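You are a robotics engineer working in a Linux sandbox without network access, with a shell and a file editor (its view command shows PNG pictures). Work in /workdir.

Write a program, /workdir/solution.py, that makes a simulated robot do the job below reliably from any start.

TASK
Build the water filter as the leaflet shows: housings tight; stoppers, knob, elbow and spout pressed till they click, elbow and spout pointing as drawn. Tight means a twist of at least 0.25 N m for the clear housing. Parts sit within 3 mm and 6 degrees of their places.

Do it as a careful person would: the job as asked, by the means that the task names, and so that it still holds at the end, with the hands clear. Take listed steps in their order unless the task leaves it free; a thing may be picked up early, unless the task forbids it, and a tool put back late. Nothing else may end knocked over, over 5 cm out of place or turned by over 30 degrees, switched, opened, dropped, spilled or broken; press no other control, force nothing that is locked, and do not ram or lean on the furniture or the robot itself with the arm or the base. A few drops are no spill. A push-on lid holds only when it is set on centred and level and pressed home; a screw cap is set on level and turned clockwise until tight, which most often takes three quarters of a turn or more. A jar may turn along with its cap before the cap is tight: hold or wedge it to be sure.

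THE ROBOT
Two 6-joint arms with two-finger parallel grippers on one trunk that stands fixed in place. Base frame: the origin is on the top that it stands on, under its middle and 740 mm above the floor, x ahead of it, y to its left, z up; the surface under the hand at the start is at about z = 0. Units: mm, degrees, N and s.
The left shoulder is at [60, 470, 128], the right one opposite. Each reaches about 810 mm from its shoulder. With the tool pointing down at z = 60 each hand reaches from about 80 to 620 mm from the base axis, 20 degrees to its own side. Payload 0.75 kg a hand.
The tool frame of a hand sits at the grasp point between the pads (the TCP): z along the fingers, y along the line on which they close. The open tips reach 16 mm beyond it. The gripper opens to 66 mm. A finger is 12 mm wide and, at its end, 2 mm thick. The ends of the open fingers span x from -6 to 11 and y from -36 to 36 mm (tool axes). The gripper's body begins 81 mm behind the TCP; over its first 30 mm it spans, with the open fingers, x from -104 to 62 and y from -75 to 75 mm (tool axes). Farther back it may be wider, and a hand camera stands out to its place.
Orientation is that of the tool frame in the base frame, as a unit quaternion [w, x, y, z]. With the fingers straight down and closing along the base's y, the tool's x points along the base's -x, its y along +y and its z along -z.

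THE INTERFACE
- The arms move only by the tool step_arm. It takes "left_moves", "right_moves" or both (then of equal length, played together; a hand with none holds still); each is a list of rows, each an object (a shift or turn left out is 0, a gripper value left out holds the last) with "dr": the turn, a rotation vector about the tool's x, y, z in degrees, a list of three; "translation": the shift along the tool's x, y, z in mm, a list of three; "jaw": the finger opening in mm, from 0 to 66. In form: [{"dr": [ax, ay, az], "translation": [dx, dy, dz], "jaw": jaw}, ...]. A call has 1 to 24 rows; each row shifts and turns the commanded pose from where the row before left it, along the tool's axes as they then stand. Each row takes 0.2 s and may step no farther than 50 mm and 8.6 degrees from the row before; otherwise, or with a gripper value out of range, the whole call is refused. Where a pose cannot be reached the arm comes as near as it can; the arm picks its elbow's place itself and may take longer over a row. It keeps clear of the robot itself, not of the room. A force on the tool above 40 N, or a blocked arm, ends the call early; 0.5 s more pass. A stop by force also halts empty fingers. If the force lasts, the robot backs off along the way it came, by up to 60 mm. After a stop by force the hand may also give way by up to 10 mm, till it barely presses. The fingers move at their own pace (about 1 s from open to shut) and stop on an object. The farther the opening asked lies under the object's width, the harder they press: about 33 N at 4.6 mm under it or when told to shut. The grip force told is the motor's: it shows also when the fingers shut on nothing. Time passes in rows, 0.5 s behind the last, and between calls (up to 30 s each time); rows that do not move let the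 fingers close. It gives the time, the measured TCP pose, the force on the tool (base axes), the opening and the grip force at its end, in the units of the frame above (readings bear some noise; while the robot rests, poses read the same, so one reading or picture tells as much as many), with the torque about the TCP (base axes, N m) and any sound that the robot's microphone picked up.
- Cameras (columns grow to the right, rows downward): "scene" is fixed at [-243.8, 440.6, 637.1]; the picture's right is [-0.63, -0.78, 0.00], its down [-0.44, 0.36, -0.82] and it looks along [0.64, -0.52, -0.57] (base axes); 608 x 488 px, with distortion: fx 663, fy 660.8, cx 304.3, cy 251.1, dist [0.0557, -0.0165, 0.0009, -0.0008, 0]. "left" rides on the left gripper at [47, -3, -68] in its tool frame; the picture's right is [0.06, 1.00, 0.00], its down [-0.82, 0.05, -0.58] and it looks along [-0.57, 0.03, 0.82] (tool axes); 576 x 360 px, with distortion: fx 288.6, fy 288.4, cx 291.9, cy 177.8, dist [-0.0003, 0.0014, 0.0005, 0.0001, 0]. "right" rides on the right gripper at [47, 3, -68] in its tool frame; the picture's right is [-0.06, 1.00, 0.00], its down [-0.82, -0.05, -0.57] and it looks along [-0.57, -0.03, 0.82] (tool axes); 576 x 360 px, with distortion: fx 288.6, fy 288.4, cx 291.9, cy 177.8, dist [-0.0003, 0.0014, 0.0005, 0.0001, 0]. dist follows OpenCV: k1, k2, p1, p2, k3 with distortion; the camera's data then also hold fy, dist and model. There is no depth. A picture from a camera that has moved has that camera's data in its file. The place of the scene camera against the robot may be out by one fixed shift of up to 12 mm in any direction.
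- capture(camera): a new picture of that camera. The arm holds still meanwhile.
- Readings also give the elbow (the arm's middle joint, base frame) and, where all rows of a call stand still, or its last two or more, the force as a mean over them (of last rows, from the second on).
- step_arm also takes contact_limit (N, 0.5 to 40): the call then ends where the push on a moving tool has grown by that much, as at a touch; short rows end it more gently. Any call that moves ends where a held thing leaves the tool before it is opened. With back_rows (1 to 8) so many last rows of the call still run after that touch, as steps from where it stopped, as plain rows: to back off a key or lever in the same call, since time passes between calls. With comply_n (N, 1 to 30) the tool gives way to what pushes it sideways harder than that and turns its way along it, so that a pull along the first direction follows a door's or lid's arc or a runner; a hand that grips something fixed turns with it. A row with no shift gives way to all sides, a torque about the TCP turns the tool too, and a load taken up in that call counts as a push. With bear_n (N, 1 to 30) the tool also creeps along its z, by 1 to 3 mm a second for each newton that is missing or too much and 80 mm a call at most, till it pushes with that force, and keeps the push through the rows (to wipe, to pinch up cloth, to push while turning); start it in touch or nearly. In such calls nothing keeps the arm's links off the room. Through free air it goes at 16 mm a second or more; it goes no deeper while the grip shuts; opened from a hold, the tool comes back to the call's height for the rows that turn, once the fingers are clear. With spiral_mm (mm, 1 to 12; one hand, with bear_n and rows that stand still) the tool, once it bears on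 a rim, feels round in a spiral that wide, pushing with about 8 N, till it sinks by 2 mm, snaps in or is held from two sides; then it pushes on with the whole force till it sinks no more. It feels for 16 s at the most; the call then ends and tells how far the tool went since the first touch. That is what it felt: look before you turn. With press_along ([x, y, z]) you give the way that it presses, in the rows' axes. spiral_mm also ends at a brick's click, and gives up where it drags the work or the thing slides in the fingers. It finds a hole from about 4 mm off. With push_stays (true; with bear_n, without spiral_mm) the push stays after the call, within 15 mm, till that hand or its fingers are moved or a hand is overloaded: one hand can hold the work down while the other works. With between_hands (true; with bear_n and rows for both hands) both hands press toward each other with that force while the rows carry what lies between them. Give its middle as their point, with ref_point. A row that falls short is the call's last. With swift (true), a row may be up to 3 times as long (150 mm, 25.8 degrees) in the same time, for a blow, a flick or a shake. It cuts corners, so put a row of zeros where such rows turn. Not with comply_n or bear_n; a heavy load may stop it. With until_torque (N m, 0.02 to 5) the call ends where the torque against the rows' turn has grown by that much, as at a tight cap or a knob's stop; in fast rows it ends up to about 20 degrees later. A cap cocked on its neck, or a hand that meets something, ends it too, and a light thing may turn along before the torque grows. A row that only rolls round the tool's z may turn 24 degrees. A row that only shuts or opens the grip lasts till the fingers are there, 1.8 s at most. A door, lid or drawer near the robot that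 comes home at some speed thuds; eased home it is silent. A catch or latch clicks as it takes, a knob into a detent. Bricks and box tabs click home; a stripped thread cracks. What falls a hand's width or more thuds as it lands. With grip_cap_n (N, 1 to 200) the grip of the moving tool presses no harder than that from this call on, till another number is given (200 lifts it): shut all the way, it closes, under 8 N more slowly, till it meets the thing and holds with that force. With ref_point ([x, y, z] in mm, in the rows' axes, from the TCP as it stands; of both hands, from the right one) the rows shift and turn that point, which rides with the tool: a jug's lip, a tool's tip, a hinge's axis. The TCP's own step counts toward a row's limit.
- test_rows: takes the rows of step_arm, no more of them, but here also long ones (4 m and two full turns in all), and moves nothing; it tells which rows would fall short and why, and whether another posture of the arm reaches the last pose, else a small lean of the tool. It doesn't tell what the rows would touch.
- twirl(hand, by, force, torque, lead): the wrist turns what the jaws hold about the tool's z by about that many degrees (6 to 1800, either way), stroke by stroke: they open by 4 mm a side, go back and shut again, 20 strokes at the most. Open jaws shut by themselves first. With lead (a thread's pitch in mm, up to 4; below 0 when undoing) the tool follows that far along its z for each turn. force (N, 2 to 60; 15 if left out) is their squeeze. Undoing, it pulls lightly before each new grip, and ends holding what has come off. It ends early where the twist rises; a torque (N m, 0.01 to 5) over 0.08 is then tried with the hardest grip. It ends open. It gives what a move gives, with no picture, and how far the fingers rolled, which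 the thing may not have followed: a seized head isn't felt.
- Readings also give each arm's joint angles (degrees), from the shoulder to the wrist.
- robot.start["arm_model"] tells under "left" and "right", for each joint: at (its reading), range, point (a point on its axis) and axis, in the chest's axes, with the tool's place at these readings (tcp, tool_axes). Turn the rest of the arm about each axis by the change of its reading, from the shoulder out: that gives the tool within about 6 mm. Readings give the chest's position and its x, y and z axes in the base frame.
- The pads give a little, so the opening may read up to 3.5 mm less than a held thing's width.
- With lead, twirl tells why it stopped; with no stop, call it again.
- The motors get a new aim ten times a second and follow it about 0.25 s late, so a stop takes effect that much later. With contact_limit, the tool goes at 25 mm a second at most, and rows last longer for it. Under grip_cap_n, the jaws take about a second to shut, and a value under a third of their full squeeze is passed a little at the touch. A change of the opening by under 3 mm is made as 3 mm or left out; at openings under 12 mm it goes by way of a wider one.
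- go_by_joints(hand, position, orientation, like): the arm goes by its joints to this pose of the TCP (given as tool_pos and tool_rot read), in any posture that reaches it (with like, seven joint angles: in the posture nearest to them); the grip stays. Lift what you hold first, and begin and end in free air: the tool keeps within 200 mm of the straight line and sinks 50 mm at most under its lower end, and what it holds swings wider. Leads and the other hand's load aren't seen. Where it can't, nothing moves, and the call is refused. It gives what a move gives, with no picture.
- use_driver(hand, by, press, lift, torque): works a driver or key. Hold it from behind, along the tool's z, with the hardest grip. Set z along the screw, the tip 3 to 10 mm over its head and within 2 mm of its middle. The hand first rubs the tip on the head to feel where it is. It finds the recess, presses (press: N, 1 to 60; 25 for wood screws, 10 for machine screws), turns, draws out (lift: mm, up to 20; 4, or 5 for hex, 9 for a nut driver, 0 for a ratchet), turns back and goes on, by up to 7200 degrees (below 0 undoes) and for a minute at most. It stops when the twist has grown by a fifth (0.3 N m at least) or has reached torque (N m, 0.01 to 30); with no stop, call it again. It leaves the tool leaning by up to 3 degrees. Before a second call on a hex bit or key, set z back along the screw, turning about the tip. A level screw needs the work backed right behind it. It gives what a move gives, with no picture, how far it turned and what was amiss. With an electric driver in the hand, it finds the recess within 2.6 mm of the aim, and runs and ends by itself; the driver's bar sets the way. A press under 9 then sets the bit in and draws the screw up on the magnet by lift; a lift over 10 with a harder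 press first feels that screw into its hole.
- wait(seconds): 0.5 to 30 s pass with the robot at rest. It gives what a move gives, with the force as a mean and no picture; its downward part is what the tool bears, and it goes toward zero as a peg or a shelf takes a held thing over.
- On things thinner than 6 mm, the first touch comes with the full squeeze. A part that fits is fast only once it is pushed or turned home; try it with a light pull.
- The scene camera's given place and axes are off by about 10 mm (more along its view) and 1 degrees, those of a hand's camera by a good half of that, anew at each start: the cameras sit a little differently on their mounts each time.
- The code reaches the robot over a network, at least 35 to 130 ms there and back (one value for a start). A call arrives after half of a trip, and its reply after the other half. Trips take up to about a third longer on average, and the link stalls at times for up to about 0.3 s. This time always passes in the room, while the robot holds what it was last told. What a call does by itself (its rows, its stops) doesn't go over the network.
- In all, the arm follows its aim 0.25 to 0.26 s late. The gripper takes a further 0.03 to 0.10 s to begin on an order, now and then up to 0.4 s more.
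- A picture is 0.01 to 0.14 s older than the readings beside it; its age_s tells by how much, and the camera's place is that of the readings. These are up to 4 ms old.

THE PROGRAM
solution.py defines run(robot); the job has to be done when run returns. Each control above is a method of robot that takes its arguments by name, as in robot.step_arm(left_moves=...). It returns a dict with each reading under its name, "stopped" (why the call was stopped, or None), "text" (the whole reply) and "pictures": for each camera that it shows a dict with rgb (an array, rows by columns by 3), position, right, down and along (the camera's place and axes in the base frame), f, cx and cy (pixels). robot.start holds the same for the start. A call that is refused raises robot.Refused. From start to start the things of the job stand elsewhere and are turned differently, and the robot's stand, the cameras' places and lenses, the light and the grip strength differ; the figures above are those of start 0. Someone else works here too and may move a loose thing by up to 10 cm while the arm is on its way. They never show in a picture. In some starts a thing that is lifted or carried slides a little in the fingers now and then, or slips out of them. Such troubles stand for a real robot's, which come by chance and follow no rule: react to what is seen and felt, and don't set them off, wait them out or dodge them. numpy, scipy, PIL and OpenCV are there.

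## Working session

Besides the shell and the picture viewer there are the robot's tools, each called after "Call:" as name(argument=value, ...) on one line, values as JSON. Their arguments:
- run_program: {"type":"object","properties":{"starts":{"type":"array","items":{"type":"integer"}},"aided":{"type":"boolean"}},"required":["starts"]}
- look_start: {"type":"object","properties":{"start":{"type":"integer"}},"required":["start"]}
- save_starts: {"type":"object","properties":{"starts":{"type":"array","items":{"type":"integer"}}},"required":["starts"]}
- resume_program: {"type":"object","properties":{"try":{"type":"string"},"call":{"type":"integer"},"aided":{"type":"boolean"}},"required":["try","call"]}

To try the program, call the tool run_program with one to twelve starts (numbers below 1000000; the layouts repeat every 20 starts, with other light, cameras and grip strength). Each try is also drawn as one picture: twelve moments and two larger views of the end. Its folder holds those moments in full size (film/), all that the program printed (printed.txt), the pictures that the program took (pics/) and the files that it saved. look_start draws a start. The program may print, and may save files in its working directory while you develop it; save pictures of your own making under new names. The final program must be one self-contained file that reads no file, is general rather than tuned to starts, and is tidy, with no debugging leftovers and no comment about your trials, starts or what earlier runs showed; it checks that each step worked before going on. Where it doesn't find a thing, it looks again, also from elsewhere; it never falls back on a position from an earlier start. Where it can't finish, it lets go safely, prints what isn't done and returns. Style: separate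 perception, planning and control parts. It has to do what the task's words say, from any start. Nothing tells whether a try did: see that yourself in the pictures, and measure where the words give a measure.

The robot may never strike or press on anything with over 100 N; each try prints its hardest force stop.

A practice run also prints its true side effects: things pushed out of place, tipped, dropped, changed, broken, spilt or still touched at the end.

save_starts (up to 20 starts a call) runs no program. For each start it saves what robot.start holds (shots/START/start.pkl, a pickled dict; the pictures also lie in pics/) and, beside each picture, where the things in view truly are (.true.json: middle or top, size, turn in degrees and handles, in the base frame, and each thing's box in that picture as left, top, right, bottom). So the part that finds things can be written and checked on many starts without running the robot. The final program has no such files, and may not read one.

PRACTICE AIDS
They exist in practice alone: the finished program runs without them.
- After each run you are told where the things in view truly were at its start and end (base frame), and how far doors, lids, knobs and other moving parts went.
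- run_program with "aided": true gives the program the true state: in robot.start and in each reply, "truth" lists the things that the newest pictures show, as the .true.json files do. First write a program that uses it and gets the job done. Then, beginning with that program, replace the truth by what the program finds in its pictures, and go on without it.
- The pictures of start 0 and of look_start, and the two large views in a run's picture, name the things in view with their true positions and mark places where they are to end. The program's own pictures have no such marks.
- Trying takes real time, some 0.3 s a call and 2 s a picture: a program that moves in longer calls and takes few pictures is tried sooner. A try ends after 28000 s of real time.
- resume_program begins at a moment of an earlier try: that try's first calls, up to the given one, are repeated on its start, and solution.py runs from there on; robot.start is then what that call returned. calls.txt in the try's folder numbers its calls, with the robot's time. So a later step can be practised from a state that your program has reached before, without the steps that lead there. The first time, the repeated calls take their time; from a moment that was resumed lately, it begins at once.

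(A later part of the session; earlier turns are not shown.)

View /workdir/runs/068_start501/film.png

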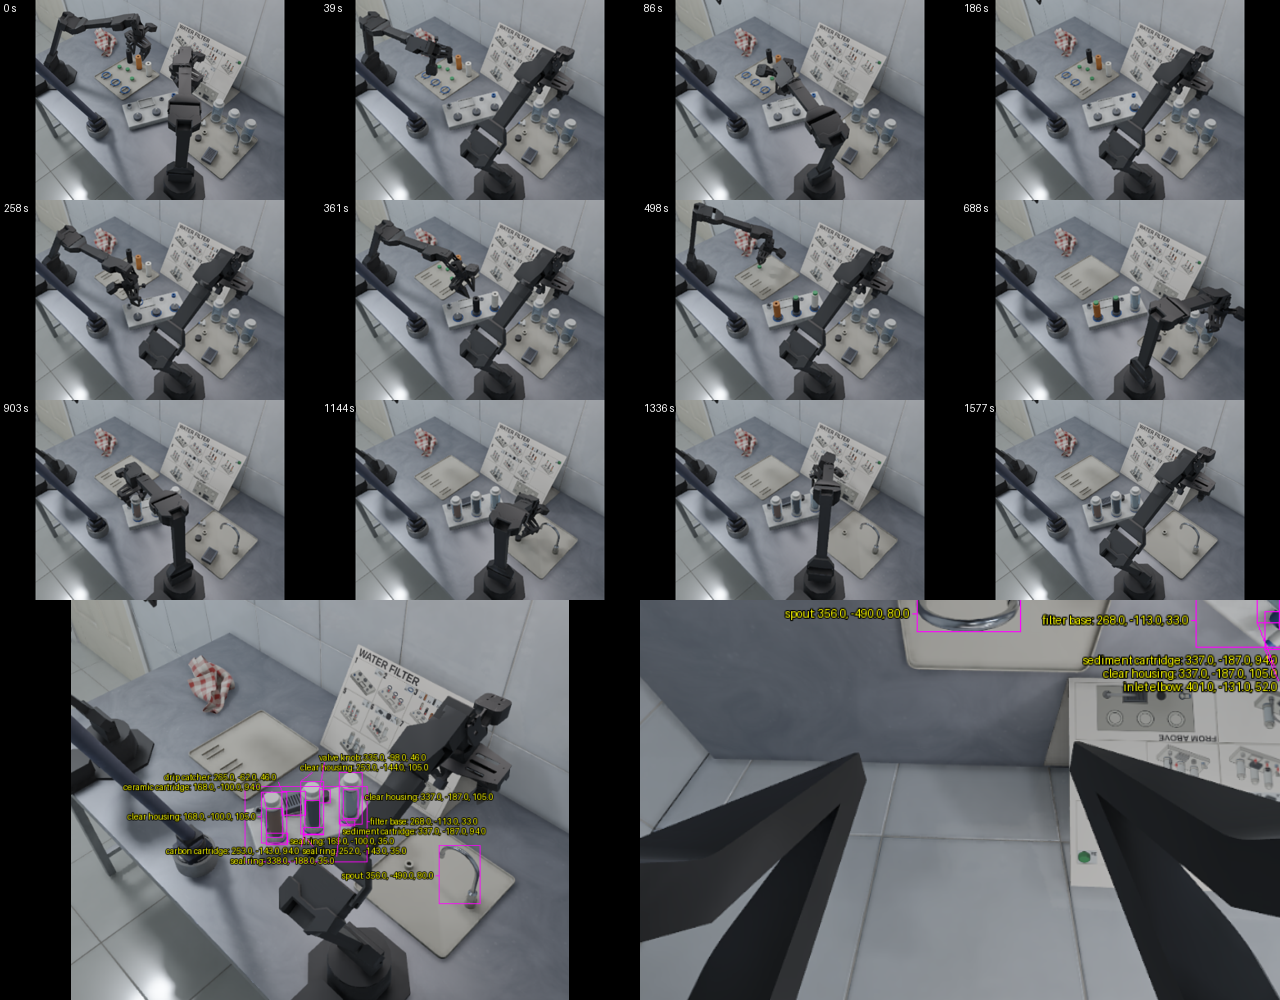

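```bash
cd /workdir && cat src/n_handler.py
```

```text
# =============================================================================
# Control, part three: taking, setting, pressing and screwing.
# =============================================================================

PRESS_FORCES = (12, 17, 22, 26, 30, 33, 36, 38, 38, 38)
PECKS = [(0, 0), (0, 0), (2.5, 0), (-2.5, 0), (0, 2.5), (0, -2.5)]
RUN_DOWN_GRIP, TIGHTENING_GRIP = 13.0, 26.0
STIFF, TIGHT = 0.22, 0.38
TWIST_PER_DEGREE = 0.15


class Handler:
    """Does the planned moves. It looks and feels at each stage, and raises a Failure where one has not worked."""

    def __init__(self, rig, planner):
        self.rig, self.world, self.planner = rig, rig.world, planner

    def take(self, move):
        """Grips the part and lifts it free. In the outlet, fingers shut on the spout's collar would wedge it home."""
        arm = self._grip(move, 7.0 * (move.thing.kind is SPOUT and self.world.floor(move.start[:3, 3]) == DECK))
        if move.thing.clicked:
            self._release(arm, arm.hold)
            raise Failure(f"the {move.thing.kind.name} is fast already")
        pose = arm.tool @ arm.in_hand
        way = pose[:3, 2] if pose[2, 2] > 0.98 else UP
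        try:
            arm.glide(shift(*(move.source.depth + HOVER) * way) @ arm.model.tool(arm.goal), 8.0)
        except Stopped:
            self.let_go(arm)
            raise
        return arm

    def _grip(self, move, higher=0.0):
        thing, arm = move.thing, self._stand_off(move)
        fit = track(Fitter([arm.look()], thing.kind.solids, self.world.blockers(thing)), thing.kind, move.start)
        if fit.count > 25 and quality(thing.kind, fit) < LIKELY:
            raise Lost(thing)
        thing.pose = nearest_twin(thing.kind, fit.pose, move.start)
        if apart(thing.kind, thing.pose, move.start) > 4:
            thing.sure = False
            raise Failure(f"the {thing.kind.name} has moved")
        if not thing.mounted and thing.pose[2, 2] < 0.9:
            thing.pose[2, 3] += 0.7 * self.world.sunk(thing.kind, thing.pose)
        arm.work = thing
        self._reach(arm, thing.pose @ shift(z=higher) @ move.hold.tool)
        self._close(arm, thing, move.hold)
        return arm

    def _close(self, arm, thing, hold):
        arm.set_jaw(0 if hold.pinch.grips else hold.pinch.width, thing.kind.grip)
        if not -4 < arm.jaw - hold.pinch.width < 1:
            thing.sure = False
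            self._release(arm, hold)
            raise Failure(f"the fingers have missed the {thing.kind.name} or caught something with it")
        in_hand = inverse(arm.tool) @ thing.pose
        in_hand[1, 3] = inverse(hold.tool)[1, 3]
        arm.held, arm.hold = thing, copy.copy(hold)
        arm.hold.tool = inverse(in_hand)

    def _grip_anew(self, arm, hold, seat):
        """Gets the planned hold on a part that is held too high to be pressed and now stands in its socket."""
        thing = arm.held
        arm.ease()
        thing.pose, thing.sure, arm.held = arm.tool @ arm.in_hand, False, None
        thing.pose[2, 3] = max(thing.pose[2, 3], seat[2, 3] + 1)
        arm.set_jaw(hold.pinch.opening)
        arm.settle(thing.pose @ hold.tool, sideways=1.0, tries=4)
        self._close(arm, thing, hold)
        self._regard(arm, arm.look())

    def _stand_off(self, move):
        arm = self.rig.use(move.side)
        self.rig.approach(arm, move.start @ move.hold.tool @ shift(z=-move.hold.retreat), move.hold.pinch.opening)
        return arm

    @staticmethod
    def _reach(arm, tool):
        """Lines the hand up and goes in along the fingers."""
        arm.settle(tool @ shift(z=min((inverse(tool) @ arm.tool)[2, 3] + 6, 0)), sideways=1.2, upward=3.0)
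        arm.glide(tool @ shift(z=-5), 8.0)
        arm.settle(tool, sideways=1.0, tries=4)

    @staticmethod
    def _release(arm, hold):
        arm.held = None
        arm.set_jaw(hold.pinch.opening)
        for lean in grid_of((0, -4, 4), (0, -4, 4), [0]):
            with contextlib.suppress(NoWay):
                return arm.glide(arm.tool @ shift(z=-hold.retreat) @ turn(*lean), 10.0)
        raise NoWay(f"the {arm.side} hand cannot draw back")

    def put(self, arm, move, press=False):
        """Sets the held part in its place, presses it if asked and if the grasp allows, and lets go."""
        thing, hover = move.thing, shift(z=move.place.depth + HOVER)
        self.rig.travel(arm, arm.joints_for(hover @ move.end @ arm.hold.tool))
        for peck in PECKS:
            target, unstrained = self._aim(arm, move), arm.hold.tool
            if self._lower(arm, shift(*peck) @ target, move.place) or thing.clicked:
                break
            arm.glide(hover @ shift(z=-self._height(arm, target)) @ arm.tool, 8.0, learn=0.0)
            arm.hold.tool = unstrained
        else:
            raise Stopped(f"the {thing.kind.name} does not go in")
        if press and arm.hold.pinch.presses:
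            if thing.kind is SPOUT and (arm.hold.tool - move.hold.tool)[2, 3] > 3.5:
                self._point(arm, move, target)
                self._grip_anew(arm, move.hold, target)
            if self._point(arm, move, target):
                self._press(arm, target @ arm.hold.tool)
        if not thing.kind.drop:
            arm.ease()
        thing.pose = self.world.at_rest(CATCHER, target) if thing.kind is CATCHER else target
        self._release(arm, arm.hold)
        self._look_back(arm, thing)

    def let_go(self, arm):
        """Lowers the held part where it is until something bears it, and lets go."""
        thing, pose = arm.held, arm.tool @ arm.in_hand
        skin = apply(pose, thing.kind.skin)
        height = max(0.0, (skin[:, 2] - self.world.floor(skin)).min())
        place = Place(shift(z=-height) @ pose, depth=height)
        if not thing.clicked:
            with contextlib.suppress(Failure):
                self._lower(arm, place.pose, place)
        thing.pose, thing.sure = arm.tool @ arm.in_hand, False
        self._release(arm, arm.hold)

    def _look_back(self, arm, thing):
        fit = track(Fitter([arm.look()], thing.kind.solids, self.world.blockers(thing)), thing.kind, thing.pose)
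        thing.sure = quality(thing.kind, fit) > FOUND and apart(thing.kind, fit.pose, thing.pose) < 2.5
        if thing.sure:
            thing.pose = fit.pose

    def _aim(self, arm, move):
        """Looks at the held part and its socket, and gives the pose that the part is to reach."""
        view = arm.look()
        if not self._regard(arm, view) and move.place.sockets:
            raise NoWay(f"the {move.thing.kind.name} can't be made out in the fingers")
        target = self._find_seat([view], move.place.sockets, move.end, move.thing)
        tools = (shift(z=move.thing.kind.drop + 2) @ target @ arm.hold.tool)[None]
        joints = arm.joints_for(np.vstack([tools, tools @ shift(z=-arm.hold.retreat)]))
        if arm_gaps(self.world, arm.model, joints, hand_balls(arm.jaw), move.thing, False).min() < -3:
            raise NoWay(f"the {move.thing.kind.name} has shifted too far in the fingers")
        return target

    @staticmethod
    def _regard(arm, view):
        """Measures how the held part sits in the fingers, and tells whether that could be seen."""
        fit = track_in_hand(view, 0.0 if arm.hold.pinch.steers else 3.0)
        seen = quality(arm.held.kind, fit) > LIKELY
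        if seen:
            arm.hold.tool = inverse(nearest_twin(arm.held.kind, fit.pose, view.tool @ arm.in_hand)) @ view.tool
        return seen

    def _find_seat(self, views, sockets, seat, held=None):
        """The pose of a seat as these views show it. It keeps track of the base, which can slide."""
        change = np.eye(4)
        for socket in sockets:
            guess, solids = change @ socket.pose, socket.kind.solids
            if socket.kind in TRAYS:
                solids = [solid for solid in solids if solid not in TRAY_SOLIDS]
            fit = track_socket(Fitter(views, solids, self.world.blockers(socket, held)), guess, seat)
            if quality(socket.kind, fit) > FOUND:
                change = fit.pose @ inverse(socket.pose)
            elif socket.kind is BASE and fit.count > 80 and quality(BASE, fit) < LIKELY:
                raise Lost(socket)
            if socket.kind is BASE:
                slid = self.world.at_rest(BASE, change @ socket.pose) @ inverse(socket.pose)
                self.world.move(socket, slid @ socket.pose)
                seat[:], change = slid @ seat, change @ inverse(slid)
        return change @ seat

    @staticmethod
    def _height(arm, target):
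        return (arm.tool @ arm.in_hand)[2, 3] - target[2, 3]

    def _lower(self, arm, target, place):
        """Lowers the held part in short steps, and tells whether it has come down to its place.

        A stem that is half way in counts as down: if it is jammed, drawing it out would lift the tray or base.
        On a rack, or before it points the right way, it is not pushed without need, lest it jam or click.
        """
        kind, tool, foot = arm.held.kind, target @ arm.hold.tool, arm.in_hand[:3, 3]
        height = max(place.depth, kind.drop) + 6
        if self._height(arm, target) < height:
            arm.glide(shift(z=height + 4 - self._height(arm, target)) @ arm.tool, 8.0)
        arm.settle(shift(z=height) @ tool, foot, upward=2.5)
        while height > kind.drop and self._height(arm, target) < height + 5:
            height = max(kind.drop, height - (15 if 24 < height < place.depth - 16 else 4))
            arm.glide(shift(z=height) @ tool, 8.0, learn=0.3 * (height > min(place.depth - 2, 20)))
        if kind.drop:
            return self._height(arm, target) < kind.drop + 7
        for force in [4.0] + [7.0] * 6:
            height = self._height(arm, target)
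            if place.is_rack and height < 3:
                self._regard(arm, arm.look())
                return length((arm.tool @ arm.in_hand - target)[:3, 3]) < 7
            if kind.symmetry == 360 and place.sockets and height < 3.5:
                break
            arm.bear(shift(z=height) @ tool, -force * UP, foot)
            if force > 4 and not -3 < self._height(arm, target) < height - 1.2:
                break
        if abs(self._height(arm, target) - kind.clicks) > 2.5:
            self._regard(arm, arm.look())
        height, play = self._height(arm, target) - kind.clicks, 3 if place.sockets else 6
        return -play - 6 * kind.clicks < height < max(play, kind.clicks * min(place.depth / 2 - 1, 7))

    def _point(self, arm, move, target):
        """Turns the held part in its socket until it points the way of the target, and tells whether it does."""
        if arm.hold.pinch.steers or not arm.held.kind.symmetry:
            return True
        for tolerance in (1.2, 1.5, 2.0, 2.0):
            roll = self._roll(arm, move, target)
            if roll is None:
                return False
            believed = turn_of(inverse(target) @ arm.model.tool(arm.goal) @ arm.in_hand)[2]
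            arm.hold.tool = turn(z=believed - roll) @ arm.hold.tool
            if abs(roll) < tolerance or arm.held.clicked:
                return True
            arm.bear(shift(z=self._height(arm, target)) @ target @ arm.hold.tool, -3 * UP, arm.in_hand[:3, 3])
        return False

    def _roll(self, arm, move, target):
        """How far the held part points off, if that can be seen. Only the other hand can see the spout's arch."""
        thing, off = arm.held, inverse(target) @ arm.tool @ arm.in_hand
        if thing.kind is SPOUT:
            with self.rig.holding_still(arm):
                views = self.rig.views_of(apply(target, SPOUT.skin), 230)
                target = self._find_seat(views, move.place.sockets, move.end, thing)
                fitter = Fitter(views, SPOUT.solids, self.world.blockers(thing))
        else:
            fitter = Fitter([arm.look()], thing.kind.solids, in_hand=True)
        fit = track_roll(fitter, thing.kind, target @ off)
        return turn_of(inverse(target) @ fit.pose)[2] if quality(thing.kind, fit) > FOUND else None

    @staticmethod
    def _press(arm, tool):
        """Pushes straight down the part's axis, harder and harder, until there is a click."""
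        foot = arm.in_hand[:3, 3]
        start = apply(arm.tool, foot)
        with contextlib.suppress(Stopped):
            for force in PRESS_FORCES:
                sunk = start[2] - apply(arm.tool, foot)[2]
                if arm.work.clicked or sunk > 18 or length(arm.force) > 34:
                    break
                arm.bear(shift(*(start - sunk * UP - apply(tool, foot))) @ tool, -force * UP, foot)

    def press_home(self, thing):
        """Presses a part that stands loose in its socket."""
        with self._hand_at(self.planner.pressing_stance(thing)) as arm:
            self._press(arm, arm.tool)
            arm.ease()

    def steer(self, thing, seat):
        """Turns a part that stands loose in its socket, so that it points the way of its seat."""
        with self._hand_at(self.planner.steering_stance(thing)) as arm:
            if not thing.clicked:
                thing.pose = shift(*(thing.pose - seat)[:3, 3]) @ seat
                arm.glide(thing.pose @ arm.hold.tool, 3.0, learn=0.0)

    @contextlib.contextmanager
    def _hand_at(self, move):
        """Has the fingers at a part that stays where it is. A second go at it is made another way."""
        self.planner.shun(move)
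        arm = self._grip(move)
        arm.held = None
        try:
            yield arm
        finally:
            self._release(arm, arm.hold)
        self._look_back(arm, move.thing)

    def screw(self, thing, seat, angle):
        """Turns a housing clockwise by up to this angle, or back. It gives the angle where it got tight, if it did."""
        side, hold, first, stroke = self.planner.screw_stroke(thing)
        arm, first = self.rig.use(side), turn(z=first - stroke * (angle < 0))
        self.rig.approach(arm, shift(*thing.pose[:3, 3]) @ first @ hold.tool @ shift(z=-hold.retreat),
                          hold.pinch.opening)
        foot = shift(*self._find_seat([arm.look()], seat.sockets, seat.pose.copy())[:2, 3], thing.pose[2, 3])
        screwing = Screwing(arm, hold, foot @ first, np.sign(angle), stroke)
        try:
            self._reach(arm, screwing.tool_at(0.0))
            while True:
                arm.set_jaw(0, RUN_DOWN_GRIP if angle > 0 else TIGHTENING_GRIP)
                if abs(arm.jaw - hold.pinch.width) > 4:
                    raise Lost(thing)
                screwing.make_stroke()
                if screwing.tight or screwing.turned >= abs(angle):
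                    return screwing.turned if screwing.tight else None
                screwing.turn_back()
        finally:
            thing.pose = screwing.pose_at(screwing.yaw)
            self._release(arm, hold)


class Screwing:
    """The strokes of one hand on a housing. Yaw counts within a stroke; both it and turned grow in either sense.

    The base is loose and turns along at a twist not far above the wanted one. So the housing is run down
    with a grip that slips first, and the last of the twist is wound up in small steps.
    """

    def __init__(self, arm, hold, start, sense, stroke):
        self.arm, self.hold, self.start, self.sense, self.stroke = arm, hold, start, sense, stroke
        self.earlier, self.yaw, self.tight = 0.0, 0.0, False
        self.free_twists = [0.1]

    @property
    def turned(self):
        return self.earlier + self.yaw

    @property
    def twist(self):
        """The twist beyond what is read while the housing runs freely."""
        return self.arm.moment[2] - np.median(self.free_twists)

    def pose_at(self, yaw):
        sunk = min(self.sense * (self.earlier + yaw) * THREAD_PITCH / 360, THREAD_LENGTH)
        return shift(z=-sunk) @ self.start @ turn(z=-self.sense * yaw)

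    def tool_at(self, yaw):
        return self.pose_at(yaw) @ self.hold.tool

    def make_stroke(self):
        while self.yaw < self.stroke - 1 and not self.tight:
            try:
                self._turn_to(min(self.yaw + 84, self.stroke), **({"until_torque": STIFF} if self.sense > 0 else {}))
                stiff = self.twist > 0.7 * STIFF
                self.free_twists.append(min(self.arm.moment[2], STIFF))
            except Stiff:
                self.yaw -= turn_of(self.arm.tool @ inverse(self.tool_at(self.yaw)))[2]
                stiff = True
            if stiff:
                self._wind_up()

    def turn_back(self):
        self.arm.set_jaw(self.hold.pinch.opening + 3)
        poses = [self.pose_at(self.yaw) @ turn(z=self.sense * back) for back in np.linspace(0, self.yaw, 16)[1:]]
        self.arm.follow(self.arm.joints_for(poses @ self.hold.tool))
        self.earlier, self.yaw = self.turned, 0.0
        self.arm.settle(self.tool_at(0.0), sideways=0.8, upward=3.0)

    def _turn_to(self, yaw, **options):
        way = np.linspace(self.yaw, yaw, 1 + int(np.ceil((yaw - self.yaw) / 7.1)))[1:]
        tools = shift(z=-self.sense) @ np.array([self.tool_at(step) for step in way])
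        self.arm.follow(self.arm.joints_for(tools), 12.0, learn=0.0, **options)
        self.yaw = yaw

    def _wind_up(self):
        """The housing is tight once the twist is there, or stays near that while the base or the fingers slip."""
        self.arm.set_jaw(0, TIGHTENING_GRIP)
        twists = [0.0]
        while self.yaw < self.stroke + 2 and len(twists) < (8 if twists[-1] < STIFF / 2 else 14):
            self._turn_to(self.yaw + np.clip((1.1 * TIGHT - self.twist) / TWIST_PER_DEGREE, 1.0, 3.0))
            twists.append(self.twist)
            self.tight = twists[-1] > TIGHT or min(twists[-4:]) > 0.75 * TIGHT
            if self.tight:
                return
        self.arm.set_jaw(0, RUN_DOWN_GRIP)
```

```bash
cd /workdir && cat src/i_planner.py
```

```text
# =============================================================================
# Planning, part two: free paths, and how to take a part and where to put it.
# =============================================================================

JOINTS_LOW = np.array([-110.0, -75.0, 21.0, -125.0, 10.0, -171.0])
JOINTS_HIGH = np.array([110.0, 68.0, 165.0, 125.0, 123.5, 171.0])
HAND_DOWN = turn(y=180)
PAD_MIDDLE, PAD_HALF = 2.5, 4.7
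SIGHT_ANGLE = 27.0
APPROACH = 30.0
HOVER = 14.0
PATH_MARGIN = 20.0
PARKED = np.array([0.0, -25.0, 85.0, 0.0, 105.0, 0.0])
SIDESTEPS = [apply(turn(z=angle), (30, 0, 15)) for angle in range(0, 360, 60)]
MOVE_COST = 6.0
OUT_OF_QUESTION = 1e6


class Failure(Exception):
    """A step did not work; the text says why."""


class NoWay(Failure):
    """The arms cannot get there."""


class Lost(Failure):
    """A thing is not where it was thought to be."""

    def __init__(self, thing):
        super().__init__(f"the {thing.kind.name} is not where it was")
        self.thing = thing


class GiveUp(Exception):
    """The job cannot be finished; the text says why."""


def reachable(joints, slack=0.0):
    """Whether the joints are within their ranges, with wrist and fingers well away from the waist's axis."""
    _, shoulder, elbow, roll, bend, _ = np.radians(np.moveaxis(joints, -1, 0))
    forearm = shoulder + elbow
    wrist_out = 300 * (np.sin(shoulder + 0.2) + np.sin(forearm))
    fingers_out = wrist_out + 200 * (np.sin(forearm) * np.cos(bend) + np.cos(forearm) * np.sin(bend) * np.cos(roll))
    in_range = ((joints > JOINTS_LOW - slack) & (joints < JOINTS_HIGH + slack)).all(-1)
    return in_range & (np.minimum(wrist_out - 90, fingers_out - 120) > -5 * slack)


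class Router:
    """Finds a path of straight pieces in joint space that keeps an arm and its load clear."""

    def __init__(self, world, model, hand, skip=None):
        self.world, self.model, self.hand, self.skip = world, model, hand, skip

    def route(self, start, goal):
        """The stops on the way. Where no plain way is free, the hand steps aside and goes by its parking place."""
        try:
            return self._search(start, goal, [])
        except NoWay:
            return self._search(start, PARKED, SIDESTEPS) + self._search(PARKED, goal, SIDESTEPS)

    def _search(self, start, goal, sidesteps):
        ends = self._gaps(np.array([start, goal]))
        random = np.random.default_rng(0)
        exits, entries = self._exits(start, sidesteps), self._exits(goal, sidesteps)
        paths = [[start, *first, *second[::-1], goal] for first in exits for second in entries]
        paths.sort(key=lambda path: self._lengths(path).sum() + 30 * len(path))
        for path in paths[:200]:
            middle = (path[0] + path[-1]) / 2 + random.normal(size=6) * (10, 10, 15, 15, 15, 30) - (0, 35, 0, 0, 0, 0)
            if reachable(middle):
                paths.append(path[:len(path) // 2] + [middle] + path[len(path) // 2:])
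        best, best_ease = None, 0.35
        for path in paths:
            ease = self._ease(path, ends)
            if ease >= 1:
                return path[1:]
            if ease > best_ease + 0.05:
                best, best_ease = path[1:], ease
        if best is None:
            raise NoWay("there is no free path for the arm")
        return best

    def _gaps(self, joints):
        return arm_gaps(self.world, self.model, joints, self.hand, self.skip)

    def _exits(self, joints, sidesteps):
        """Ways out of a posture: straight up, back along the fingers or aside, then up by the shoulder."""
        tool = self.model.tool(joints)
        poses = [shift(z=rise) @ tool for rise in (30, 70, 130)] + [tool @ shift(z=-70)]
        poses += [shift(*step) @ tool for step in sidesteps]
        firsts = [[]] + [[row] for row in self.model.joints_for(np.array(poses))
                         if reachable(row) and np.abs(row - joints).max() < 70]
        exits = list(firsts)
        for first in firsts:
            raised = [(first or [joints])[0] - (0, angle, 0, 0, 0, 0) for angle in (10, 22, 40)]
            exits += [first + [row] for row in raised if reachable(row)]
        return exits

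    @staticmethod
    def _lengths(path):
        """Roughly how far the hand's edges travel on each piece."""
        return length(np.diff(path, axis=0) * (9, 7, 6, 3, 4, 1.8))

    def _ease(self, path, ends):
        """The least ratio of free space to wanted space; near its ends a path may be as tight as they are."""
        way = np.r_[0, np.cumsum(self._lengths(path) + 1e-6)]
        stops = np.linspace(0, way[-1], 3 + int(way[-1] / 14))
        joints = np.column_stack([np.interp(stops, way, column) for column in np.transpose(path)])
        wanted = np.minimum(ends[0] - 1 + 0.08 * stops, ends[1] - 1 + 0.08 * (way[-1] - stops))
        wanted = np.minimum(wanted, PATH_MARGIN)
        return (1 + (self._gaps(joints) - wanted) / np.maximum(wanted, 3.0)).min()


def vantage(world, model, hand, points, wish, skip=None):
    """Joint angles from which the hand's camera has a free sight of some points, as near to a wish as can be.

    The wish is the distance, the lean of the sight line away from the shoulder and sideways, and the spin about it.
    """
    target, spins = points.mean(0), np.arange(-160, 161, 20)
    frame = shift(*target) @ turn(z=heading(target - model.root[:3, 3]))
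    places = grid_of(wish[0] * np.array([0.8, 1.0, 1.2, 1.45]), range(-30, 66, 10), range(-40, 41, 10))
    eyes = np.array([frame @ turn(y=-outward) @ turn(x=sideways) @ HAND_DOWN @ shift(z=-distance)
                     for distance, outward, sideways in places])
    hidden = np.array([behind(world.still_arms, eye[:3, 3], points).mean() for eye in eyes])
    misses = np.hypot(length((places - wish[:3]) / (0.2 * wish[0], 10, 10))[:, None], (spins - wish[3]) / 50)
    eyes = (eyes[:, None] @ np.array([turn(z=spin) for spin in spins])).reshape(-1, 4, 4)
    eyes = eyes[np.argsort(misses + 14 * hidden[:, None], axis=None)]
    joints = model.joints_for(eyes @ turn(y=SIGHT_ANGLE) @ shift(*-model.mount[:3, 3]))
    for eye, row in zip(eyes[reachable(joints, -2.0)], joints[reachable(joints, -2.0)]):
        if (row[1] > -45 and row[2] > 32 and model.links(row)[4][2, 3] < 620
                and not behind(world.all(*CARTRIDGES, HOUSING), eye[:3, 3], target - 45 * eye[None, :3, 2]).any()
                and arm_gaps(world, model, row, hand, skip) > 22):
            return row
    raise NoWay(f"the {model.side} hand's camera cannot get a sight of the place")


class Hold:
    """One grasp: the pose of the tool in the frame of the part, and how far back the hand is free of the part."""

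    def __init__(self, kind, pinch, yaw, lean):
        sin, cos = abs(np.sin(np.radians(lean))), np.cos(np.radians(lean))
        self.pinch, self.lean, self.is_known = pinch, lean, True
        pads = pinch.frame @ shift(z=pinch.tip + (FINGER_TIP - pinch.depth) * cos + PAD_HALF * sin) @ turn(z=yaw)
        lowest_edge = 0.0 if pinch.grips else 0.8 * PAD_HALF * np.sign(lean)
        self.tool = pads @ turn(y=-lean) @ HAND_DOWN @ shift(-PAD_MIDDLE - lowest_edge, 0, -pinch.depth)
        backs = np.arange(0.0, 130.0, 5.0)
        tools = np.array([self.tool @ shift(z=-back) for back in backs])
        balls = np.array([carried(tools, hand_balls(jaw)) for jaw in (0.0, pinch.opening)])
        shut, opened = (distance_to(kind.solids, balls[..., :3]) - balls[..., 3]).min(-1)
        self.retreat = max(APPROACH, backs[shut < 8].max(initial=0.0) + 5)
        self.is_clear = opened.min() > 2.0


@functools.cache
def holds_of(kind, *pinches):
    """All grasps in which the hand, coming in along its fingers, keeps clear of the part itself."""
    holds = [Hold(kind, pinch, yaw, lean)
             for pinch in pinches or kind.pinches for yaw in pinch.yaws for lean in pinch.leans]
    return [hold for hold in holds if hold.is_clear]


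@functools.cache
def pokes_of(kind):
    """The ways to press with the fingertips: shut on a part's top, or astride the spout's tube on its collar."""
    yaws = range(0, kind.symmetry or 1, 20)
    if kind is SPOUT:
        return holds_of(kind, Pinch(14, 46, FINGER_TIP, yaws=yaws, leans=range(-60, 61, 10), play=3.5, grips=False))
    top = kind.skin[:, 2].max()
    return holds_of(kind, Pinch(0, top + 4, FINGER_TIP, yaws=yaws, leans=range(-30, 31, 10), play=0.0, grips=False))


class Place:
    """A pose for a part. Its sockets are the things that it must fit into there, and how deep is its depth."""

    def __init__(self, pose, sockets=(), cost=0.0, depth=0.0, is_rack=False):
        self.pose, self.sockets, self.cost, self.depth, self.is_rack = pose, sockets, cost, depth, is_rack


class Move:
    """One arm takes a thing with one hold and puts it down: the part's poses at both ends."""

    def __init__(self, thing, side, hold, source, start, place, end, cost):
        self.thing, self.side, self.hold, self.cost = thing, side, hold, cost
        self.source, self.start, self.place, self.end = source, start, place, end


class Planner:
    """Chooses arm and grasp, and puts in stops on the way where one grasp will not do."""

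    def __init__(self, world, models):
        self.world, self.models = world, models
        self.shunned = collections.Counter()

    def shun(self, move):
        """Makes the grasp of a move that has failed dearer, so that another one is tried."""
        self.shunned[move.thing, move.side, move.hold] += 3.0

    def stance_costs(self, model, thing, tools, pinch, retreat, depth):
        """The cost of taking or leaving a part at each tool pose, with the ways in and out."""
        ways = [tools @ shift(z=-back) for back in np.linspace(0, retreat, 4)]
        ways += [shift(z=rise) @ tools for rise in np.linspace(0, depth + HOVER, 3 + int(depth / 30))[1:]]
        joints = model.joints_for(np.stack(ways, 1))
        costs = np.full(len(tools), OUT_OF_QUESTION)
        steady = (np.abs(joints - joints[:, :1]) < 50).all((1, 2))
        usable = np.flatnonzero(reachable(joints).all(1) & steady & (tools[:, 2, 2] < 0.1))
        opened, shut = hand_balls(pinch.opening), hand_balls(pinch.width)
        for hand in (opened, shut):
            if len(usable):
                usable = usable[self.world.gaps(carried(tools[usable], hand), thing).min(1) > 0.0]
        if not len(usable):
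            return costs
        joints = joints[usable]
        gaps = np.min([arm_gaps(self.world, model, joints[:, :4], opened, thing, False).min(1),
                       arm_gaps(self.world, model, joints[:, 4:], shut, thing, False).min(1),
                       arm_gaps(self.world, model, joints[:, 0], PALM_BALLS, thing)], axis=0)
        lean = np.degrees(np.arccos(np.clip(-tools[usable, 2, 2], -1, 1)))
        room = np.minimum(joints - JOINTS_LOW, JOINTS_HIGH - joints).min(1)
        near_limits = np.exp(-room / (4, 4, 9, 4, 4, 4)) @ (1, 0.6, 2, 1, 0.6, 0.6)
        strain = (lean / 45) ** 2 + (joints[:, 0, 3] / 80) ** 2 + near_limits
        costs[usable] = np.where(gaps > 0.0, strain + 8 * np.exp(-gaps / 2) + 0.5 * np.exp(-gaps / 12), OUT_OF_QUESTION)
        return costs

    def _table(self, thing, holds, place, lift):
        """For each arm and hold: the least cost at this place, and the twin pose of the part that has it."""
        place.depth = self.world.depth_of(thing, place.pose)
        poses = shift(z=lift + self.world.sunk(thing.kind, place.pose)) @ place.pose @ thing.kind.twins
        costs = np.empty((len(self.models), len(holds), len(poses)))
        for pinch, retreat in {(hold.pinch, hold.retreat) for hold in holds}:
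            rows = [k for k, hold in enumerate(holds) if (hold.pinch, hold.retreat) == (pinch, retreat)]
            tools = np.array([poses @ holds[k].tool for k in rows]).reshape(-1, 4, 4)
            for number, model in enumerate(self.models):
                found = self.stance_costs(model, thing, tools, pinch, retreat, place.depth)
                costs[number, rows] = found.reshape(len(rows), -1) + pinch.cost
        dislikes = [[self.shunned[thing, model.side, hold] for hold in holds] for model in self.models]
        return (costs.min(2) + dislikes).ravel(), costs.argmin(2).ravel()

    def next_move(self, things, seat):
        """The first move of the cheapest way to bring one of these like things to the seat.

        Those that have fallen on the base go first, as they may lie in the way.
        """
        fallen = [thing for thing in things if self.world.floor(thing.middle) == DECK]
        moves = [self._first_move(thing, seat, []) for thing in fallen or things]
        best = min(moves, key=lambda move: move.cost)
        if best.cost > 2 * MOVE_COST:
            best = self._first_move(best.thing, seat, self._stops(best.thing, seat.pose[:3, 3]))
        return best if best.cost < OUT_OF_QUESTION else self._make_room(best.thing, seat)

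    def _make_room(self, thing, seat):
        """A move that takes another part out of the way of this one."""
        def nearness(kind, pose):
            return length(apply(pose, kind.skin) - thing.middle).min()

        others = [other for other in self.world.loose(*PARTS) if other is not thing]
        for other in sorted(others, key=lambda other: nearness(other.kind, other.pose))[:4]:
            pose, other.pose = other.pose, shift(z=2000)
            helps = self._first_move(thing, seat, self._stops(thing, seat.pose[:3, 3])).cost < OUT_OF_QUESTION
            other.pose = pose
            stops = self._stops(other, other.middle) if helps else []
            for stop in sorted(stops, key=lambda stop: -length(Thing(other.kind, stop.pose).middle - thing.middle)):
                move = self._first_move(other, stop, [])
                if move.cost < OUT_OF_QUESTION and apart(other.kind, stop.pose, pose) > 20:
                    return move
        raise NoWay(f"no grasp brings the {thing.kind.name} to its seat")

    def best_stance(self, thing, holds, places, side=None):
        """The cheapest way for one arm, or either, to have a thing at one of the places with one of the holds."""
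        moves = []
        for place in places:
            costs, twins = self._table(thing, holds, place, thing.kind.drop)
            for choice in np.flatnonzero(costs < OUT_OF_QUESTION):
                pose = place.pose @ thing.kind.twins[twins[choice]]
                moves.append(Move(thing, self.models[choice // len(holds)].side, holds[choice % len(holds)],
                                  place, pose, place, pose, costs[choice] + place.cost))
        moves = [move for move in moves if side in (None, move.side)]
        if not moves:
            raise NoWay(f"the hand has no room at the {thing.kind.name}")
        return min(moves, key=lambda move: move.cost)

    def pressing_stance(self, thing):
        return self.best_stance(thing, pokes_of(thing.kind), [Place(thing.pose)])

    def steering_stance(self, thing):
        """A grasp that sets which way a part points. The spout's round stem would roll, so it is taken by its arch."""
        holds = holds_of(SPOUT, *ARCH_PINCHES) if thing.kind is SPOUT else holds_of(thing.kind)
        return self.best_stance(thing, holds, [Place(thing.pose)])

    def set_aside(self, thing, hold, side, pose):
        """A move that puts down a held thing at a safe place, if possible not where it has just failed."""
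        stops = self._stops(thing, thing.middle)
        for stop in stops:
            stop.cost += 20.0 * (length((stop.pose - pose)[:2, 3]) < 15)
        return self.best_stance(thing, [hold], stops, side)

    def _first_move(self, thing, seat, stops):
        kind, holds = thing.kind, holds_of(thing.kind)
        places = [Place(level_twin(kind, thing.pose)), seat] + stops
        takes = [self._table(thing, holds, place, 0.0) for place in places]
        puts = [self._table(thing, holds, place, kind.drop) for place in places] if kind.drop else takes
        take_costs = np.array([costs for costs, _ in takes])
        put_costs = np.array([MOVE_COST + place.cost + costs * (1.5 if place.sockets else 1)
                              for place, (costs, _) in zip(places, puts)])
        steps = take_costs[:, None] + put_costs
        totals, following = dijkstra(steps.min(2).T, indices=1, return_predecessors=True)
        there = following[0]
        choice = steps[0, there].argmin()
        return Move(thing, self.models[choice // len(holds)].side, holds[choice % len(holds)],
                    places[0], places[0].pose @ kind.twins[takes[0][1][choice]],
                    places[there], places[there].pose @ kind.twins[puts[there][1][choice]], totals[0])

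    def _stops(self, thing, toward):
        """Places where the thing can be left in order to take it anew. One that stands on its head may stay so."""
        kind = thing.kind
        stops = self._racks(thing, RACKS, 0.0) + self._racks(thing, SPARE_RACKS, -3.0 if kind is SPOUT else 9.0)
        for rest in kind.rests[:2] + [rest for rest in kind.rests if max(rest[2, 2], thing.pose[2, 2]) < -0.9]:
            upright = rest[2, 2] > 0.99
            if kind is SPOUT or (not upright and not kind.symmetry and thing.pose[2, 2] > 0.9):
                continue
            middle = Thing(kind, rest).middle * (1, 1, 0)
            size = length((apply(rest, kind.skin) - middle)[:, :2]).max()
            for spot in self._free_spots(thing, toward, size, 8 if upright else 3):
                stops += [Place(shift(*spot) @ turn(z=yaw) @ shift(*-middle) @ rest, cost=0.0 if upright else 1.0)
                          for yaw in range(0, (kind.symmetry or 1) if upright else 360, 30)]
        return stops

    def _racks(self, thing, table, cost):
        """The places on the racks of this table where the thing is clear of the other parts."""
        holder, racks = table.get(thing.kind, (None, []))
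        skin, yaws = thing.kind.skin, range(0, thing.kind.symmetry or 1, 20)
        places = [Place(owner.pose @ shift(*rack) @ turn(z=yaw), [owner], cost, is_rack=True)
                  for owner in self.world.all(holder) for rack in racks for yaw in yaws]
        return [place for place in places
                if all(distance_to(other.kind.solids, apply(inverse(other.pose) @ place.pose, skin)).min() > 8
                       for other in self.world.all(*PARTS) if other is not thing)]

    def _free_spots(self, thing, toward, size, count):
        """Spots of bare table or tray, well apart, first those that both arms reach best."""
        spots = grid_of(np.arange(120, 500, 15), np.arange(-560, 420, 15), [0])
        spots[:, 2] = self.world.floor(spots)
        spots = spots[spots[:, 2] < DECK]
        room = self.world.gaps(as_balls(spots + 6 * UP, size), thing, floor=False)
        reach = np.max([length((spots - model.root[:3, 3])[:, :2]) for model in self.models], axis=0)
        merit = reach + 0.1 * length(spots - toward) - 5 * room
        spots, chosen = spots[room > 10][np.argsort(merit[room > 10])], []
        while len(spots) and len(chosen) < count:
            chosen.append(spots[0])
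            spots = spots[length(spots - spots[0]) > 480 / count]
        return chosen

    def screw_stroke(self, thing):
        """The arm, the hold and the tool poses of the longest clockwise stroke on an upright part."""
        pose = shift(*thing.pose[:3, 3])
        turns = np.array([pose @ turn(z=-angle) for angle in range(0, 360, 10)])
        best, best_merit = None, 0.0
        for model in self.models:
            for hold in holds_of(thing.kind):
                costs = self.stance_costs(model, thing, turns @ hold.tool, hold.pinch, hold.retreat, 0.0)
                joints = model.joints_for(turns @ hold.tool)
                smooth = (costs < 5) & (np.roll(costs, -1) < 5) & (np.abs(np.roll(joints, -1, 0) - joints).max(1) < 30)
                for first in np.flatnonzero(smooth & ~np.roll(smooth, 1)):
                    steps = np.argmin(np.roll(smooth, -first))
                    merit = steps / (1 + abs(hold.lean) / 20) - 0.1 * costs[first]
                    if merit > best_merit:
                        best, best_merit = (model.side, hold, -10.0 * first, 10.0 * steps), merit
        if best is None:
            raise NoWay(f"no hand can turn the {thing.kind.name}")
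        return best


def askew(thing, seat):
    """By what angle a part that isn't round points off the way of its seat."""
    return abs(wrap(heading(thing.pose[:3, 0]) - heading(seat[:3, 0]))) if thing.kind.symmetry else 0.0


def level_twin(kind, pose):
    """For a round part, the same pose with its y axis level."""
    if kind.symmetry or abs(pose[2, 2]) > 0.999:
        return pose
    across = unit(np.cross(UP, pose[:3, 2]))
    return from_axes(np.cross(across, pose[:3, 2]), across, pose[:3, 2], pose[:3, 3])
```

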